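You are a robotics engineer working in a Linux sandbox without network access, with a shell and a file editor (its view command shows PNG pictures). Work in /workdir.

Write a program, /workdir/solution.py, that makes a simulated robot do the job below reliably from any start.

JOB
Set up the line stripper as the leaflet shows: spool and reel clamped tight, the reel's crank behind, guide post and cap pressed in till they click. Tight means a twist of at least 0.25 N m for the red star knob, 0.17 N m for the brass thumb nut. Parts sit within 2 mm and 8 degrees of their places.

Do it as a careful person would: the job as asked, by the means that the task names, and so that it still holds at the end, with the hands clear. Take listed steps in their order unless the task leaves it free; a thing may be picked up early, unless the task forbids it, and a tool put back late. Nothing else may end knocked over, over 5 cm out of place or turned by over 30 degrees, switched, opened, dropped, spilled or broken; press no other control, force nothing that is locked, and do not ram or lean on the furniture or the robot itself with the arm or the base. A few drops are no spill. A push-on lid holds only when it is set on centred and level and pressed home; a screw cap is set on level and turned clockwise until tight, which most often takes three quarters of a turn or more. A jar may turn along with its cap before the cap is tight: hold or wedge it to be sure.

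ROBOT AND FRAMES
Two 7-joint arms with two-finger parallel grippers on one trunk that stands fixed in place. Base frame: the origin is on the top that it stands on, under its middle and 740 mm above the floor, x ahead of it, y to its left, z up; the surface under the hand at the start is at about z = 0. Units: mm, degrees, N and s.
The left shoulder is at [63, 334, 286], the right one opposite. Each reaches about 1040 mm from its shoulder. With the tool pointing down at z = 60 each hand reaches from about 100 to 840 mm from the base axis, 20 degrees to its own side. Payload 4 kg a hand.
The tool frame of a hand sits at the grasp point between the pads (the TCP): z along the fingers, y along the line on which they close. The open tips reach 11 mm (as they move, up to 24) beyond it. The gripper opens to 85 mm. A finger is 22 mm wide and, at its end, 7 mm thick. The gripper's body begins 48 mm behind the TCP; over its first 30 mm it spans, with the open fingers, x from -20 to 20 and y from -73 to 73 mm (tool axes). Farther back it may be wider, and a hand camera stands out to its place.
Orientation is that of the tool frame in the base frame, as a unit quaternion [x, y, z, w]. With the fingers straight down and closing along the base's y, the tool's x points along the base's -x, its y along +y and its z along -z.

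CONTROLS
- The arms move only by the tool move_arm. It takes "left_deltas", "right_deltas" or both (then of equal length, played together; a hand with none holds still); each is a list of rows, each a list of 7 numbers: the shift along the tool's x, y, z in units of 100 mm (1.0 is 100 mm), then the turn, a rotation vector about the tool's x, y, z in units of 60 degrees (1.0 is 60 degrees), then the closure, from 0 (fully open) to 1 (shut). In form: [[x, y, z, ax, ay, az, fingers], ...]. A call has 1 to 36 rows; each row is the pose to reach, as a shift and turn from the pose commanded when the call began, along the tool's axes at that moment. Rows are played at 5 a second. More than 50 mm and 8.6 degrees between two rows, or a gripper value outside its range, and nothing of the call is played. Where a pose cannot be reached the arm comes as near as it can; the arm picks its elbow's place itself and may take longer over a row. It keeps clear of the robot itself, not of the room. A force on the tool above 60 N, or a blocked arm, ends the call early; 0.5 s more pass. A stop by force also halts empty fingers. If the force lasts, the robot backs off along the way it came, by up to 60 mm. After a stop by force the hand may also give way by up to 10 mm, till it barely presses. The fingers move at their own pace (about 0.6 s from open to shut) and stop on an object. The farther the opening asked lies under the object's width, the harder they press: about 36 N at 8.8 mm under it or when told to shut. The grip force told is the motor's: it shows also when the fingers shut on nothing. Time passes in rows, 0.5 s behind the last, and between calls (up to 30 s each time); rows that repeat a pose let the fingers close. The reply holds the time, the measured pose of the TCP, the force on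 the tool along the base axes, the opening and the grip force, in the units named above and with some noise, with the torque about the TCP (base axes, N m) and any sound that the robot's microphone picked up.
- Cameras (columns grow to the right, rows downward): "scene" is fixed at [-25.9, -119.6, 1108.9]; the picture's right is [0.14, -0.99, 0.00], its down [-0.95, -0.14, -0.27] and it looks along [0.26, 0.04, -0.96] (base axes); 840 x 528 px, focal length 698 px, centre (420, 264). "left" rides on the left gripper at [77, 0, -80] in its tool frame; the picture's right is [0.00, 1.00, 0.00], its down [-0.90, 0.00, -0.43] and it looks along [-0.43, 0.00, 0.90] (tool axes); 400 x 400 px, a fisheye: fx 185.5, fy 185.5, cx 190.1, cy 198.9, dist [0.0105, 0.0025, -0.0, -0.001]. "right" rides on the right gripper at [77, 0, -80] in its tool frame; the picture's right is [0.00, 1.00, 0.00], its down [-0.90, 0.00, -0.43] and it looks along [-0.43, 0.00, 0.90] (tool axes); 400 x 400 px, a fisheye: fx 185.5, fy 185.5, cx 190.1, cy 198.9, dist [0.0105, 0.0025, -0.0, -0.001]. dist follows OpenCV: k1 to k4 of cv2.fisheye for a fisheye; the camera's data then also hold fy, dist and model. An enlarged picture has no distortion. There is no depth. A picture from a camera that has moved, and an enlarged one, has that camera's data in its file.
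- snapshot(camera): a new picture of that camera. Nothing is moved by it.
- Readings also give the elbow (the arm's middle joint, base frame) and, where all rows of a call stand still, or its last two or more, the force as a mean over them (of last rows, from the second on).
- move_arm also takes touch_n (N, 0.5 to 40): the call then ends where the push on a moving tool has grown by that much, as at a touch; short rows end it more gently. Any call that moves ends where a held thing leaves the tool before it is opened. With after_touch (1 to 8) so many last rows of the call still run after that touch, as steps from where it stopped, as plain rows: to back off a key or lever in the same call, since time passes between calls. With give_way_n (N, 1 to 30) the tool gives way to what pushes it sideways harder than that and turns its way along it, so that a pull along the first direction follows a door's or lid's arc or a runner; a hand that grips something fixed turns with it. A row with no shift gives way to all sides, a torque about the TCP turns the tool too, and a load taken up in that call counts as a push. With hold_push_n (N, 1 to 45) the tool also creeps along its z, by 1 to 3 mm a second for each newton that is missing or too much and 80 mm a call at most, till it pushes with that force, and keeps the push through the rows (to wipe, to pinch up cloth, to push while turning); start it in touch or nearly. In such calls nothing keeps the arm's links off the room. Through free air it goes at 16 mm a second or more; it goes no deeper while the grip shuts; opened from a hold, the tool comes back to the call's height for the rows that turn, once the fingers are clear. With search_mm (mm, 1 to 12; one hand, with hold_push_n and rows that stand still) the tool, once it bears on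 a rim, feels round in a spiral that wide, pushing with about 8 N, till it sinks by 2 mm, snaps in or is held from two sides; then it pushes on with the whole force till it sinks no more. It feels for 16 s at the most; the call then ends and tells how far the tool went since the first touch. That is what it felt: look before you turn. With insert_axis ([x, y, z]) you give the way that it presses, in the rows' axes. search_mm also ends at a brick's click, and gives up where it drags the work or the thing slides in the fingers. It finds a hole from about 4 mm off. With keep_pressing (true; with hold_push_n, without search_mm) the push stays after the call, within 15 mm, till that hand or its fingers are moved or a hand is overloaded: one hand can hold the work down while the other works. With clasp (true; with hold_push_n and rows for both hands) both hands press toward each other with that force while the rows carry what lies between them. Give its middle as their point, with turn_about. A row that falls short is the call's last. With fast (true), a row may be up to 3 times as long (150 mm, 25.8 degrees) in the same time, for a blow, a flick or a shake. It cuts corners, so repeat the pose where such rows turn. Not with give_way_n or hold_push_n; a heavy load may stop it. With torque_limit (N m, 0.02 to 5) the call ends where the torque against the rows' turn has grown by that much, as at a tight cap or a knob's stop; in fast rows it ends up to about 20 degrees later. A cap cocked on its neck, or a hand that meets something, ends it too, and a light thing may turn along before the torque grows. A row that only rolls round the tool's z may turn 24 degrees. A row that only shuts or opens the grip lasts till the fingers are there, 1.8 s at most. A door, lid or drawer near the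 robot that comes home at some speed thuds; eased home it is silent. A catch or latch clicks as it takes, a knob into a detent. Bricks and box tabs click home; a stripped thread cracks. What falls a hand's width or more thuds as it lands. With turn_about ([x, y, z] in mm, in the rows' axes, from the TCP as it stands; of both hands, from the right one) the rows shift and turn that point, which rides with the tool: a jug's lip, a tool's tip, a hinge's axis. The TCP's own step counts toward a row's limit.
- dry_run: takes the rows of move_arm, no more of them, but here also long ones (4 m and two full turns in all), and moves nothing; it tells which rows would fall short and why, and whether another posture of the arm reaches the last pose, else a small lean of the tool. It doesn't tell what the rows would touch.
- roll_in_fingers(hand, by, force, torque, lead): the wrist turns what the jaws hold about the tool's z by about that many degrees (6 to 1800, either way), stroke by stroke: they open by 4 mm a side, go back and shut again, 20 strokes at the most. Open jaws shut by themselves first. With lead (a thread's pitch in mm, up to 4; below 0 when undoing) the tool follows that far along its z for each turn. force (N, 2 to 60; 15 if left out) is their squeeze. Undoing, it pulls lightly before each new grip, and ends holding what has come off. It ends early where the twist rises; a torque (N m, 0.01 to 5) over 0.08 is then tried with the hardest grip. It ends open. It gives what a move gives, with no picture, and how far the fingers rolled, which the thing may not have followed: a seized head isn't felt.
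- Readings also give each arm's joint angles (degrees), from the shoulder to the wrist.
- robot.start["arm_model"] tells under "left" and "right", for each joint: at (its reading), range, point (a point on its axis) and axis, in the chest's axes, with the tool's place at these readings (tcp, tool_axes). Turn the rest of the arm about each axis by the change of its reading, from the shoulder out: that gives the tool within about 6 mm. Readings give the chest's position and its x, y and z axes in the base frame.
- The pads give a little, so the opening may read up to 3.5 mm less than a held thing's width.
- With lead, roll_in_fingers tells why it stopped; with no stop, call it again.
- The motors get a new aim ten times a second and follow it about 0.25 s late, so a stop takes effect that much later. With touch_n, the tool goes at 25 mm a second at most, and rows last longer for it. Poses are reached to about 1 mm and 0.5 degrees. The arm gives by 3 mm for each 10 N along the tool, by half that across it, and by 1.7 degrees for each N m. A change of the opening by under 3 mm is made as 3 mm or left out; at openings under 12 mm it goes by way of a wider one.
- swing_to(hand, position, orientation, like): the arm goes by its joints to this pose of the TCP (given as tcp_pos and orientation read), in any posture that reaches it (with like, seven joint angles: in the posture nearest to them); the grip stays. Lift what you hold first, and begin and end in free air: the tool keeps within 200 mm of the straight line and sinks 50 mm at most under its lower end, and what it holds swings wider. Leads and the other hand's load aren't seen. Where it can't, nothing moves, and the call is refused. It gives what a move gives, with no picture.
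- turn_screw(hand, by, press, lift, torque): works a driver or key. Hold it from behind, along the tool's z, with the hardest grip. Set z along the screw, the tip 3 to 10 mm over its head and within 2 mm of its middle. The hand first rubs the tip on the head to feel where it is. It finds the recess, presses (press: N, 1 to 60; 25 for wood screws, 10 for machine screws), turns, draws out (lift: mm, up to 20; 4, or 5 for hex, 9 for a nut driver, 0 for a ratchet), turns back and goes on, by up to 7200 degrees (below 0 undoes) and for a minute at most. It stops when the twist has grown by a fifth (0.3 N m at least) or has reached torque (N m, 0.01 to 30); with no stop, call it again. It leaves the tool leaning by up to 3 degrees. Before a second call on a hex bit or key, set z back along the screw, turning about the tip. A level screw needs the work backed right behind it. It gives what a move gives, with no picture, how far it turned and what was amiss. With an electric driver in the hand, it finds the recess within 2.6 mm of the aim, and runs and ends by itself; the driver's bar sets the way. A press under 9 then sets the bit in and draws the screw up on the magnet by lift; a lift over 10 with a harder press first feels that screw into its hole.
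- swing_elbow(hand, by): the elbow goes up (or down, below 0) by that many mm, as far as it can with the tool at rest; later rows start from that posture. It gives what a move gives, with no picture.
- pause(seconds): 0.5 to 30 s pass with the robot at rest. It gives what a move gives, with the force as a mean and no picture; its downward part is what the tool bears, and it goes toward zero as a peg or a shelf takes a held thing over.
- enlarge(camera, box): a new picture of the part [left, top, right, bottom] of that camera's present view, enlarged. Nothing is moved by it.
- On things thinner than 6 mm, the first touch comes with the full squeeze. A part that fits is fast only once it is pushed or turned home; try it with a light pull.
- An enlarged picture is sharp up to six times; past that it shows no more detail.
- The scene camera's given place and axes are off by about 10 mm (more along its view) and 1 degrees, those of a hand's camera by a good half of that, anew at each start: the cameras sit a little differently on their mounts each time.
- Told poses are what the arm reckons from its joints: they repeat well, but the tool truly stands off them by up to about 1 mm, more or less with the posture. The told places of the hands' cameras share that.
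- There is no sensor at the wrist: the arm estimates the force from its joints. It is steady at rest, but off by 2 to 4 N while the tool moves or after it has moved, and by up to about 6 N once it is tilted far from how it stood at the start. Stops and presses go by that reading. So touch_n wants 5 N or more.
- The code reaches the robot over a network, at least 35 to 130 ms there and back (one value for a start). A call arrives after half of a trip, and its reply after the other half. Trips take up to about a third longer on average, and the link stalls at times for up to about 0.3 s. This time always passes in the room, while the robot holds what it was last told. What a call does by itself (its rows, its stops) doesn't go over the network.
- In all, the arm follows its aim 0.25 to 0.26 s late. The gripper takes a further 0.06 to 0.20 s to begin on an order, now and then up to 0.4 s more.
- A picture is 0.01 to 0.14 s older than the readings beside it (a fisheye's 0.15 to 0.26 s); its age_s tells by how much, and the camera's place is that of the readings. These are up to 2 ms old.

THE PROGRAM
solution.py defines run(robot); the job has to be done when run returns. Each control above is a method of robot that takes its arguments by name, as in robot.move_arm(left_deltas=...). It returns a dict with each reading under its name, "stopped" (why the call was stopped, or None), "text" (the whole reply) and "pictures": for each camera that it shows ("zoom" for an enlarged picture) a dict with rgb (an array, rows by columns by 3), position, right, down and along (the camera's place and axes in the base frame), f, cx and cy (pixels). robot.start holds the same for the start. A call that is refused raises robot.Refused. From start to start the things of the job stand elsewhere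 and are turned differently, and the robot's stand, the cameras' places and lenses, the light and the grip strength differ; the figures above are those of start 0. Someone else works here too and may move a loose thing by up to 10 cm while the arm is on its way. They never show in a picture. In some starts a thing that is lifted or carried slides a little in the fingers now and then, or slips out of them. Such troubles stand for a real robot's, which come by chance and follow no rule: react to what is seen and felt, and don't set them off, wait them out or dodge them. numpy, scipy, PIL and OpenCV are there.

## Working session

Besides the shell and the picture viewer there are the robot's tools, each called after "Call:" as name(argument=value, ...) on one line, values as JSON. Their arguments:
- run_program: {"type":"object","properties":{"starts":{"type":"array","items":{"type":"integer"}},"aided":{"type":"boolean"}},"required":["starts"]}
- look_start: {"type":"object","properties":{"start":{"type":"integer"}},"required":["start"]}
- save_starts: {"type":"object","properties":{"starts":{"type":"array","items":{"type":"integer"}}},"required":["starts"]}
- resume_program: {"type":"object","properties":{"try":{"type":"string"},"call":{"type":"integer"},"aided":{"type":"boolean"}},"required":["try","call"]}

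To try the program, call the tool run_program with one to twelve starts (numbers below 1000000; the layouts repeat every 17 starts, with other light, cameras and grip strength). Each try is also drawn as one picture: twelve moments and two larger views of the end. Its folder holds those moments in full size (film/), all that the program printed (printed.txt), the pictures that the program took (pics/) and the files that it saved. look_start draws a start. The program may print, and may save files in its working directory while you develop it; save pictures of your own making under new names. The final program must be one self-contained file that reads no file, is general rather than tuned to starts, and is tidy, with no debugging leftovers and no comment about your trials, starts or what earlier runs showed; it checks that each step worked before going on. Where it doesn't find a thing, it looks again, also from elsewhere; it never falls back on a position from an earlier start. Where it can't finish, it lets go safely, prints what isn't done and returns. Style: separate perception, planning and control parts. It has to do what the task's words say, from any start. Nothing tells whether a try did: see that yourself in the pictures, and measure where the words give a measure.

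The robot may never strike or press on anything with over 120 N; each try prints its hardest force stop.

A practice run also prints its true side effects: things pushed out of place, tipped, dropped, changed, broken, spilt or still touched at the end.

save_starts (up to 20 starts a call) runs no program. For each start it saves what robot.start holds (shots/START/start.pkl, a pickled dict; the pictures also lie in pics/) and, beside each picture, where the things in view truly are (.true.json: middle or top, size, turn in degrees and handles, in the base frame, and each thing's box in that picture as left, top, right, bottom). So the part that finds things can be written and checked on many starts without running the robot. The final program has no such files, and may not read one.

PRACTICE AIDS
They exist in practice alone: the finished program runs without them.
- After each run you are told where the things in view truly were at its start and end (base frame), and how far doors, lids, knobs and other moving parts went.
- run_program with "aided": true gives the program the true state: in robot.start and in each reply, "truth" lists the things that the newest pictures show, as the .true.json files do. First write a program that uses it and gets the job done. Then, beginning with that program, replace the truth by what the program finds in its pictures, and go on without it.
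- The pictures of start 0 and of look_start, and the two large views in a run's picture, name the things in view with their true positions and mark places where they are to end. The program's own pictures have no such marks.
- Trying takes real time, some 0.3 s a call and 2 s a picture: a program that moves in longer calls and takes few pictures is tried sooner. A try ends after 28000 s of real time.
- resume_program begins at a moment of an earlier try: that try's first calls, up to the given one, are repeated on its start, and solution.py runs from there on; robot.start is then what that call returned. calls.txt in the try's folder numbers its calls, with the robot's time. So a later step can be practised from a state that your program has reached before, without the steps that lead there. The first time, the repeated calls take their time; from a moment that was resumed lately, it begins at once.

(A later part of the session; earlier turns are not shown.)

```bash
cd /workdir && wc -l src/*.py && cat src/a_geometry.py src/b_models.py
```

```text
   361 src/a_geometry.py
   234 src/b_models.py
   169 src/c_cameras.py
   342 src/d_finding.py
   250 src/e_planning.py
   321 src/f_grasping.py
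   291 src/g_control.py
   382 src/h_job.py
  2350 total
"""Sets up the line stripper as its leaflet shows.

Parts of the program: geometry and models, perception, planning, control, and the job itself.
Lengths are in mm, angles in degrees; a pose is a 4 x 4 matrix in the base frame.
"""
import itertools
import math
from collections import Counter
from dataclasses import dataclass
from functools import cached_property, lru_cache

import cv2
import numpy as np
from scipy.optimize import least_squares
from scipy.spatial.transform import Rotation

# ======================================================================================
# Geometry
# ======================================================================================

UP = np.array([0.0, 0.0, 1.0])


def pose(at=(0, 0, 0), yaw=0.0, pitch=0.0, roll=0.0):
    (cy, sy), (cp, sp), (cr, sr) = ((math.cos(angle), math.sin(angle)) for angle in map(math.radians, (yaw, pitch, roll)))
    return np.array([[cy * cp, cy * sp * sr - sy * cr, cy * sp * cr + sy * sr, at[0]],
                     [sy * cp, sy * sp * sr + cy * cr, sy * sp * cr - cy * sr, at[1]],
                     [-sp, cp * sr, cp * cr, at[2]],
                     [0, 0, 0, 1]])


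def twist(shift, turn):
    """The pose made of a shift and a rotation vector."""
    result = pose(shift)
    result[:3, :3] = Rotation.from_rotvec(turn, degrees=True).as_matrix()
    return result


def inverse(frame):
    result = np.eye(4)
    result[:3, :3] = frame[:3, :3].T
    result[:3, 3] = -frame[:3, 3] @ frame[:3, :3]
    return result


def apply(frame, points):
    return np.asarray(points, float) @ frame[:3, :3].T + frame[:3, 3]


def shifted(frame, by):
    return pose(by) @ frame


def turned_about(frame, point, yaw):
    return pose(point, yaw) @ pose(-point) @ frame


def turn_of(frame):
    return Rotation.from_matrix(frame[:3, :3]).as_rotvec(degrees=True)


def length(vectors):
    return np.linalg.norm(vectors, axis=-1)


def unit(vectors):
    return vectors / np.maximum(length(vectors), 1e-9)[..., None]


def wrap(angle, period=360):
    return (angle + period / 2) % period - period / 2


def bearing(vector):
    return math.degrees(math.atan2(vector[1], vector[0]))


def heading(angle):
    angle = np.radians(angle)
    return np.stack([np.cos(angle), np.sin(angle), 0 * angle], axis=-1)


def angle_between(a, b):
    return float(np.degrees(np.arccos(np.clip(unit(a) @ unit(b), -1, 1))))


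def tilt_of(frame):
    return angle_between(frame[:3, 2], UP)


def lean_of(axis):
    """The rotation vector that takes the vertical to this axis."""
    return unit(np.array([-axis[1], axis[0], 0.0])) * angle_between(axis, UP)


def yaw_of(frame):
    """The turn about the vertical that is left once the frame's lean is taken out."""
    return bearing([frame[0, 0] + frame[1, 1], frame[1, 0] - frame[0, 1]])


def grid(*axes):
    return np.stack(np.meshgrid(*axes, indexing="ij"), axis=-1).reshape(-1, len(axes)).astype(float)


def spread(half, step):
    """The middles of equal pieces of -half..half, each at most a step long."""
    count = max(1, int(np.ceil(2 * half / step)))
    return (np.arange(count) + 0.5) * 2 * half / count - half


class Solids:
    """A set of boxes and cylinders, each given by its frame and its half sizes."""

    def __init__(self, frames=(), halves=(), rounds=(), bevels=()):
        self.frames = np.reshape(frames, (-1, 4, 4))
        self.halves = np.reshape(halves, (-1, 3)).astype(float)
        self.rounds = np.array(rounds, bool)
        self.bevels = np.array(bevels, float)

    def _fields(self):
        return self.frames, self.halves, self.rounds, self.bevels

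    def __add__(self, other):
        return Solids(*(np.concatenate(pair) for pair in zip(self._fields(), other._fields())))

    def __iter__(self):
        return zip(*self._fields())

    def only(self, chosen):
        return Solids(*(field[chosen] for field in self._fields()))

    def moved(self, frame):
        return Solids(frame @ self.frames, self.halves, self.rounds, self.bevels)

    @property
    def tops(self):
        return self.frames[:, 2, 3] + (np.abs(self.frames[:, 2, :3]) * self.halves).sum(axis=1)

    def _local(self, points):
        return (np.reshape(points, (1, -1, 3)) - self.frames[:, None, :3, 3]) @ self.frames[:, :3, :3]

    def distances(self, points):
        local = self._local(points)
        beyond = np.abs(local) - self.halves[:, None]
        beyond[self.rounds, :, 0] = length(local[self.rounds, :, :2]) - self.halves[self.rounds, :1]
        beyond[self.rounds, :, 1] = -1e6
        deepest = np.maximum(np.maximum(beyond[..., 0], beyond[..., 1]), beyond[..., 2])
        return length(np.maximum(beyond, 0)) + np.minimum(deepest, 0)

    def distance(self, points):
        """Each point's distance from the nearest solid, negative inside it."""
        points = np.reshape(points, (-1, 3))
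        return np.concatenate([self.distances(points[first:first + 2000]).min(axis=0, initial=1e6)
                               for first in range(0, len(points) + 1, 2000)])

    def near(self, points, radius):
        return self.only(self.distances(points).min(axis=1) < radius)

    def heights(self, points, levels):
        """Under each point, the highest of these levels at which a solid ends."""
        heights = np.zeros(len(points))
        for level in sorted(levels):
            ending = self.only(np.abs(self.tops - level) < 0.9)
            heights[ending.distance(points * (1, 1, 0) + UP * (level - 2.5)) < 0.5] = level
        return heights

    def hide(self, eye, points):
        """For each point, whether a solid stands between it and the eye."""
        start = self._local(eye)
        way = self._local(points) - start + 1e-9
        halves = self.halves[:, None] - 0.3
        first, second = (-halves - start) / way, (halves - start) / way
        enter, leave = np.minimum(first, second), np.maximum(first, second)
        start, way = start[self.rounds, :, :2], way[self.rounds, :, :2]
        speed = (way ** 2).sum(axis=-1)
        nearest = -(start * way).sum(axis=-1) / speed
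        chord = nearest ** 2 - ((start ** 2).sum(axis=-1) - halves[self.rounds, :, 0] ** 2) / speed
        chord = np.sign(chord) * np.sqrt(np.abs(chord))
        enter[self.rounds, :, :2] = (nearest - chord)[..., None]
        leave[self.rounds, :, :2] = (nearest + chord)[..., None]
        return (enter.max(axis=-1, initial=0) < leave.min(axis=-1, initial=1)).any(axis=0)


def joined(many):
    return sum(many, Solids())


def box(x, y, z):
    """A box from its three ranges; a single number stands for minus to plus that much."""
    ends = np.array([(-span, span) if np.isscalar(span) else sorted(span) for span in (x, y, z)])
    return Solids([pose(ends.mean(axis=1))], [np.ptp(ends, axis=1) / 2], [False], [0])


def cylinder(radius, z, at=(0, 0), bevel=0.0):
    halves = (radius, radius, abs(z[1] - z[0]) / 2)
    return Solids([pose((*at, np.mean(z)))], [halves], [True], [bevel])


def drum(radius, y, at, bevel=0.0):
    """A cylinder along y, whose axis goes through at = (x, z)."""
    return cylinder(radius, y, (at[0], -at[1]), bevel).moved(pose(roll=-90))


class Edges:
    """Samples of edges: the point, the tangent and the normals of the two faces that meet there.

    A smooth sample lies on a round face and shows only where it is on the outline.
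    """

    def __init__(self, points, tangents, first, second, smooth=False):
        self.points = np.asarray(points, float)
        self.tangents, self.first, self.second = (
            np.broadcast_to(vectors, self.points.shape) for vectors in (tangents, first, second))
        self.smooth = np.broadcast_to(smooth, len(self.points))

    def _fields(self):
        return self.points, self.tangents, self.first, self.second, self.smooth

    @staticmethod
    def join(many):
        return Edges(*(np.concatenate(fields) for fields in zip(*(one._fields() for one in many))))

    def only(self, chosen):
        return Edges(*(field[chosen] for field in self._fields()))

    def at_most(self, count):
        return self.only(np.argsort(np.arange(len(self.points)) * 0.618034 % 1)[:count])

    def moved(self, frame):
        turn = frame[:3, :3].T
        return Edges(apply(frame, self.points), self.tangents @ turn, self.first @ turn,
                     self.second @ turn, self.smooth)

    def facing(self, eye):
        sight = eye - self.points
        first, second = (sight * self.first).sum(axis=1) > 0, (sight * self.second).sum(axis=1) > 0
        return self.only(np.where(self.smooth, first ^ second, first | second))


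def rim_edges(radius, z, step, slopes=(0, 0)):
    """A circle about z; slopes are the angles of its two faces' normals, from up to outward."""
    outward = heading(np.degrees(spread(np.pi, min(0.5, step / radius))))
    normals = [outward * np.sin(slope) + UP * np.cos(slope) for slope in np.radians(slopes)]
    return Edges(outward * radius + UP * z, np.cross(UP, outward), *normals)


def cylinder_edges(halves, bevel, step):
    radius, _, half = halves
    rims = [(radius, half, (0, 90)), (radius, -half, (90, 180))]
    if bevel:
        rims = [(radius - bevel, half, (0, 45)), (radius, half - bevel, (45, 90)),
                (radius, bevel - half, (90, 135)), (radius - bevel, -half, (135, 180))]
    angles, heights = grid(np.arange(0, 360, 15), spread(half - bevel, step)).T
    sides = Edges(heading(angles) * radius + np.outer(heights, UP), UP,
                  heading(angles - 7.5), heading(angles + 7.5), True)
    return Edges.join([rim_edges(r, z, step, slopes) for r, z, slopes in rims] + [sides])


def box_edges(halves, step):
    edges = []
    for along, first, second in itertools.product(range(3), (-1, 1), (-1, 1)):
        axes = np.roll(np.eye(3), -along, axis=0) * [[1], [first], [second]]
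        points = np.outer(spread(halves[along], step), axes[0]) + (axes[1] + axes[2]) * halves
        edges.append(Edges(points, *axes))
    return Edges.join(edges)


def face_points(halves, is_round, step):
    """Points spread over the faces of one solid, with their normals."""
    points, normals = [], []
    for axis, side in itertools.product([2] if is_round else range(3), (-1, 1)):
        face = grid(*([side * half] if k == axis else spread(half, step) for k, half in enumerate(halves)))
        if is_round:
            face = face[length(face[:, :2]) < 0.9 * halves[0]]
        points.append(face)
        normals.append(np.tile(side * np.eye(3)[axis], (len(face), 1)))
    if is_round:
        angles, heights = grid(np.degrees(spread(np.pi, step / halves[0])), spread(halves[2], step)).T
        points.append(heading(angles) * halves[0] + np.outer(heights, UP))
        normals.append(heading(angles))
    normals = np.concatenate(normals)
    return Edges(np.concatenate(points), normals, normals, normals)


@dataclass(frozen=True)
class Hole:
    """The mouth of a round or square hole in a level face."""
    width: float
    at: tuple
    square: bool = False
    below: bool = False

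    def edges(self, step):
        if self.square:
            side = Edges(grid([self.width / 2], spread(self.width / 2, step / 2), [0]), (0, 1, 0), UP, UP)
            mouth = Edges.join([side.moved(pose(yaw=yaw)) for yaw in (0, 90, 180, 270)])
        else:
            mouth = rim_edges(self.width / 2, 0, step / 2)
        return mouth.moved(pose(self.at, roll=180 * self.below))


def through(width, height, square=False):
    return Hole(width, (0, 0, height), square), Hole(width, (0, 0, 0), square, below=True)


@dataclass(eq=False)
class Shape:
    """What a thing looks like. Its origin is under its middle, as it stands upright."""
    solids: Solids
    colour: str
    step: float                 # spacing of its edge samples
    period: float = 0           # the turn about z after which it looks the same; 0 if it is round
    holes: tuple = ()
    painted: tuple = None       # which solids have the colour, if not all
    sunk: float = 0             # how much of its foot may stand in a hole

    @cached_property
    def edges(self):
        edges = Edges.join([
            (cylinder_edges(halves, bevel, self.step) if is_round else box_edges(halves, self.step)).moved(frame)
            for frame, halves, is_round, bevel in self.solids])
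        covered = sum(self.solids.distance(edges.points + 0.4 * (a * edges.first + b * edges.second)) < -0.1
                      for a, b in ((1, -1), (-1, 1), (1, 1)))
        square = np.abs((edges.first * edges.second).sum(axis=1)) < 0.1
        real = np.where(square, covered % 2 == 0, self.solids.distance(edges.points) > -0.1)
        return Edges.join([edges.only(real)] + [hole.edges(self.step) for hole in self.holes])

    @cached_property
    def skin(self):
        """Points of the faces that have the shape's colour."""
        solids = self.solids if self.painted is None else self.solids.only(list(self.painted))
        skin = Edges.join([face_points(halves, is_round, 2 * self.step).moved(frame)
                           for frame, halves, is_round, _ in solids])
        bare = self.solids.distance(skin.points + 0.4 * skin.first) > 0
        for hole in self.holes:
            bare &= length(skin.points - hole.at) > 0.7 * hole.width
        return skin.only(bare)

    @cached_property
    def middle(self):
        return (self.edges.points.min(axis=0) + self.edges.points.max(axis=0)) / 2

    @cached_property
    def heart(self):
        """The middle of what has the shape's colour."""
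        return (self.skin.points.min(axis=0) + self.skin.points.max(axis=0)) / 2

    @cached_property
    def radius(self):
        return float(length(self.edges.points - self.middle).max())

    def resting_axis(self, frame):
        """Its direction that would be vertical if it lay on its nearest face or side."""
        up = frame[2, :3]
        if abs(up[2]) > 0.7 or self.period > 90:
            return frame[:3, :3] @ unit(up * (np.abs(up) == np.abs(up).max()))
        return frame[:3, :3] @ unit(up * (1, 1, 0))

    def lowest(self, frame):
        return float((self.edges.points @ frame[2, :3]).min() + frame[2, 3])


# ======================================================================================
# Models: the stripper, its parts, the furniture and the robot
# ======================================================================================

SHAFT, SOCKET, CRADLE = (0, 155), (45, 50), (-25, -105)
STUDS = ((-25, -23), (-25, -187))
BASE_HEIGHT = 12

STRIPPER = Shape(
    joined([box(59.5, (96, 214), (12, 55.5)), box(80, (-230, 225), (0, 12)),
            cylinder(14.5, (55, 59.6), SHAFT), box(6, (149, 161), (59, 148)), cylinder(5, (147, 171), SHAFT, 1),
            cylinder(14, (12, 36), SOCKET), box((-49, -1), (-220, 10), (12, 22)),
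            box((-41, -9), (-41.5, 5), (22, 28)), box((-41, -9), (-215, -168.5), (22, 28)),
            box((-41, -37.5), (-135, -75), (22, 28)), box((-12.5, -9), (-135, -75), (22, 28)),
            *(cylinder(3, (28, 47), stud, 1) for stud in STUDS)]),
    "brass", 6, 360, (Hole(15.4, (*SOCKET, 36)),), painted=(0,))
LEAFLET = Shape(box(1, 210, (0, 297)).moved(pose((-96, 0, 4.5), pitch=30)), "white", 12, 360)
WIDE_BOARD = Shape(box(125, 100, (0, 10)), "wood", 8, 180)
NARROW_BOARD = Shape(box(28, 105, (0, 10)) + cylinder(12, (10, 30), (0, 70)), "wood", 5, 360)

UNSEEN = Shape(box(415, 600, (0, 130)), "white", 100)    # stands for the parts until they are found

POST_HOLDER = (0, 70, 12.5)
LEAFLET_STAND = box((0, 100), 210, (0, 100)) + box(98, 210, (0, 20))

# The stripper is fixed to its bench. In its frame: the bench's top, the walls and the bench next to it.
BENCH = ((-300, -600, 0), (415, 600, 0))
ROOM = joined([box(900, 1500, (-100, 0)), box((412, 600), 1500, (0, 1500)),
               box(900, (-800, -598), (0, 1500)), box(415, (640, 1200), (0, 130)),
               box((195, 415), (640, 1200), (0, 280))])
UNKNOWN_ROOM = box(2000, 2000, (-100, 270)) + box(900, (-800, -440), (0, 1500))


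@dataclass(frozen=True)
class Handle:
    """Where a part may be pinched: along a stretch of a line parallel to its z axis."""
    width: float
    z: tuple
    yaws: tuple = tuple(range(0, 360, 15))
    lines: tuple = (0,)         # where across the pads it touches them
    cost: float = 0
    at: tuple = (0, 0)          # where the line is, if not on the axis


@dataclass(eq=False)
class Kind:
    """A kind of part, and how it goes onto the stripper."""
    name: str
    shape: Shape
    handles: list
    entry: float                # how far above its seat it first meets the stripper
    reversible: bool = False    # the same both ways up
    slant: float = 20           # how far the fingers may lean while it is fitted
    stays_up: float = 0         # how far above its seat it rests until it is pressed or screwed
    lead: float = 0             # of its thread
    tight: float = 0            # the twist that it needs, N m
    clicks: bool = False


def star_knob():
    lobe = cylinder(5.2, (4, 15.5), (16.7, 0)) + box((6, 16.7), 5.2, (4, 15.5))
    return cylinder(11, (0, 16)) + joined(lobe.moved(pose(yaw=yaw)) for yaw in range(0, 360, 60))


def braid_reel():
    half = drum(41.5, (26, 32), (0, 56)) + drum(38.5, (32, 37), (0, 56)) + drum(2.6, (-26, 26), (35, 44))
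    crank = joined([drum(8.3, (37, 49), (-6, 45)), box(6, (49, 52), 22.5).moved(pose((3, 0, 59), pitch=34)),
                    drum(8.6, (52, 73.5), (16, 79), 2)])
    return joined([drum(26.8, (-26, 26), (0, 56)), box(62, 11.5, (0, 6)), box(13, 26, (88, 95.5)),
                   half, half.moved(pose(yaw=180)), crank])


QUARTERS = (0, 90, 180, 270)
PLATE = Kind("silver drive plate", Shape(cylinder(28, (0, 10), bevel=1), "white", 3, 90, through(12.6, 10, True)),
             [Handle(56, (0, 10))], entry=111, reversible=True, slant=40)
SPOOL = Kind("cream take-up spool",
             Shape(joined([cylinder(52, (0, 4.5)), cylinder(25, (4, 65)), cylinder(52, (64.5, 69)),
                           cylinder(16.8, (69, 80))]), "cream", 4, 90, through(12.6, 80, True)),
             [Handle(34, (69, 80)), Handle(50, (5, 30), cost=8), Handle(50, (39, 64), cost=8)], entry=101)
DISC = Kind("black clamp disc", Shape(cylinder(28, (0, 10), bevel=1), "black", 3, 0, through(13.3, 10)),
            [Handle(56, (0, 10))], entry=21, reversible=True)
KNOB = Kind("red star knob", Shape(star_knob(), "red", 2.5, 60, through(10.5, 16)),
            [Handle(39.5, (4, 15.5), tuple(range(0, 360, 60)), (-8, 8)),
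             Handle(43.8, (4, 15.5), tuple(range(30, 360, 60)), cost=12)],
            entry=11, stays_up=9, lead=1.5, tight=0.25)
POST = Kind("steel guide post",
            Shape(joined([cylinder(6, (0, 18)), cylinder(8, (18, 72)), cylinder(3.5, (71, 105), bevel=1)]),
                  "steel", 3, sunk=18),
            [Handle(16, (46, 72))], entry=18, slant=50, stays_up=1.5, clicks=True)
ROLLER = Kind("brass guide roller",
              Shape(joined([cylinder(15, (0, 8)), cylinder(12, (8, 12)), cylinder(15, (12, 20))]),
                    "brass", 2, 0, through(10, 20)),
              [Handle(30, (0, 20))], entry=33, reversible=True)
CAP = Kind("blue roller cap",
           Shape(cylinder(9, (0, 12)) + cylinder(9, (9, 15), bevel=2), "blue", 1.5, 0,
                 (Hole(10, (0, 0, 0), below=True),)),
           [Handle(18, (0, 13))], entry=11, stays_up=1.5, clicks=True)
REEL = Kind("small braid reel", Shape(braid_reel(), "green", 4, 360, painted=(0,)),
            [Handle(26, (86, 95.5), (90, 270)), *(Handle(77, (53, 59), (90, 270), cost=20, at=(0, y)) for y in (-35, 35))],
            entry=7)
CLAMP = Kind("black foot clamp", Shape(box(28, 11, (0, 10)), "black", 2.5, 180, through(9, 10)),
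             [Handle(22, (0, 10), (0, 180)), Handle(56, (0, 10), (90, 270), cost=5),
              *(Handle(22, (0, 10), (0, 180), cost=15, at=(x, 0)) for x in (-21, 21))], entry=19, reversible=True)
NUT = Kind("brass thumb nut", Shape(cylinder(12.1, (4, 14)) + cylinder(7, (0, 4)), "brass", 2, 0, through(6.6, 14)),
           [Handle(25, (4, 14))], entry=9, stays_up=7, lead=1.0, tight=0.17)

# The leaflet's steps: each part, and its seat in the stripper's frame.
STEPS = ((PLATE, pose((*SHAFT, 60))), (SPOOL, pose((*SHAFT, 70))), (DISC, pose((*SHAFT, 150))),
         (KNOB, pose((*SHAFT, 160))), (POST, pose((*SOCKET, 18))), (ROLLER, pose((*SOCKET, 90.6))),
         (CAP, pose((*SOCKET, 112.3))), (REEL, pose((*CRADLE, 22), -90)),
         *((CLAMP, pose((*stud, 28), -90)) for stud in STUDS),
         *((NUT, pose((*stud, 38))) for stud in STUDS))

SHOULDERS = {"left": np.array([60.0, 330.0, 286.0]), "right": np.array([60.0, -330.0, 286.0])}
SIDES = {"left": 1, "right": -1}
UPPER_ARM, FOREARM, HAND_LENGTH, FULL_OPENING = 421.0, 314.0, 309.5, 85.0
TRUNK = joined([*(cylinder(52, (0, 340), shoulder[:2]) for shoulder in SHOULDERS.values()),
                cylinder(55, (0, 100), (-5, 0)), box((-130, 65), 30, (95, 125)), box((-130, 20), 30, (125, 900))])


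def tip_reach(opening):
    """How far the fingertips stand beyond the TCP at this opening."""
    return np.sqrt(57.5 ** 2 - (opening / 2 - 5.7) ** 2) - 33.0


@lru_cache(maxsize=None)
def hand_solids(opening):
    """The hand in the tool frame, as (solids, the room to be kept round them) from the tips back."""
    def link(half_width, start, end):
        along = np.subtract(end, start)
        return box(half_width, (-4, length(along) + 4), 6).moved(pose((0, *start), roll=bearing(along)))

    def both(solids):
        return solids + solids.moved(pose(yaw=180))

    y, tip = opening / 2, tip_reach(opening)
    swing = np.arcsin(37 / 57.5) - np.arcsin((y - 5.7) / 57.5) - 0.126
    elbow = (30.6 + 31.8 * np.cos(swing), -83.5 + 31.8 * np.sin(swing))
    inner, outer = (y + 7.5, tip - 44.5), (y + 25.5, tip - 51)
    pads = box(11, (y, y + 7), (tip - 37.5, tip))
    links = joined([box(7.5, (y + 7, y + 12), (tip - 44, tip - 6)), link(19, (13.2, -77.5), inner),
                    link(13, inner, outer), link(13, outer, elbow), link(13, elbow, (30.6, -83.5))])
    body = joined([box(15, 27, (-70, -48)), box(15, 42, (-98, -70)), cylinder(40, (-230, -98)),
                   box((-57, -33), 17, (-120, -82)), box(14, 15, 13).moved(pose((81, 0, -98), pitch=-25)),
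                   box((37, 68), 8, (-126, -106)), box((37, 79), 48, (-165, -132))])
    return (both(pads), 1.0), (both(links), 0.3), (body, 5.0)


@lru_cache(maxsize=None)
def hand_points(opening):
    """For each piece of the hand: points all over it, their middle and radius, and the room to be kept."""
    def surface(halves, is_round, step):
        if is_round:
            return face_points(halves, True, step).points
        points = grid(*(np.linspace(-half, half, int(2 * half / step) + 2) for half in halves))
        return points[np.isclose(np.abs(points), halves).any(axis=1)]

    pieces = []
    for (solids, margin), step in zip(hand_solids(opening), (6, 10, 13)):
        points = np.concatenate([apply(frame, surface(halves, is_round, step))
                                 for frame, halves, is_round, _ in solids])
        middle = (points.min(axis=0) + points.max(axis=0)) / 2
        pieces.append((points, middle, length(points - middle).max(), margin))
    return pieces


@dataclass(eq=False)
class Thing:
    shape: Shape
    frame: np.ndarray
    kind: Kind = None
    fitted: bool = False
    handled: bool = False       # it was set down by a hand, so it is known which way up it is
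    missed: tuple = ()          # the tool's poses in grasps that have failed on it

    @property
    def middle(self):
        return apply(self.frame, self.shape.middle)

    @property
    def solids(self):
        return self.shape.solids.moved(self.frame)


class World:
    """What has been found so far, and where."""

    def __init__(self, things=()):
        self.things = list(things)

    @property
    def stripper(self):
        return next((thing for thing in self.things if thing.shape is STRIPPER), None)

    def without(self, *things):
        return World(thing for thing in self.things if thing not in things)

    def loose(self, kind=None):
        return [thing for thing in self.things
                if thing.kind and not thing.fitted and kind in (None, thing.kind)]

    def has_part_at(self, point):
        return any(thing.kind and length(thing.middle - point) < 8 for thing in self.things)

    def seats(self, kind):
        return [self.stripper.frame @ seat for other, seat in STEPS if other is kind]

    def when_due(self, kind):
        """This world, with the seats filled that come before those of this kind."""
        earlier = itertools.takewhile(lambda step: step[0] is not kind, STEPS)
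        return World(self.things + [Thing(other.shape, self.stripper.frame @ seat) for other, seat in earlier])

    @property
    def ground(self):
        """What a part may lie on, apart from the bench."""
        return joined(thing.solids for thing in self.things if not thing.kind)

    @property
    def perches(self):
        """What a part may have fallen onto, apart from the bench."""
        return self.ground + joined(thing.solids for thing in self.things if thing.fitted)

    @property
    def screens(self):
        """All that may stand between a camera and a thing."""
        return TRUNK + joined(thing.solids for thing in self.things)

    @property
    def obstacles(self):
        """All that a hand has to keep clear of."""
        room = ROOM.moved(self.stripper.frame) if self.stripper else UNKNOWN_ROOM
        stands = (LEAFLET_STAND.moved(thing.frame) for thing in self.things if thing.shape is LEAFLET)
        return joined([self.screens, room, *stands])
```

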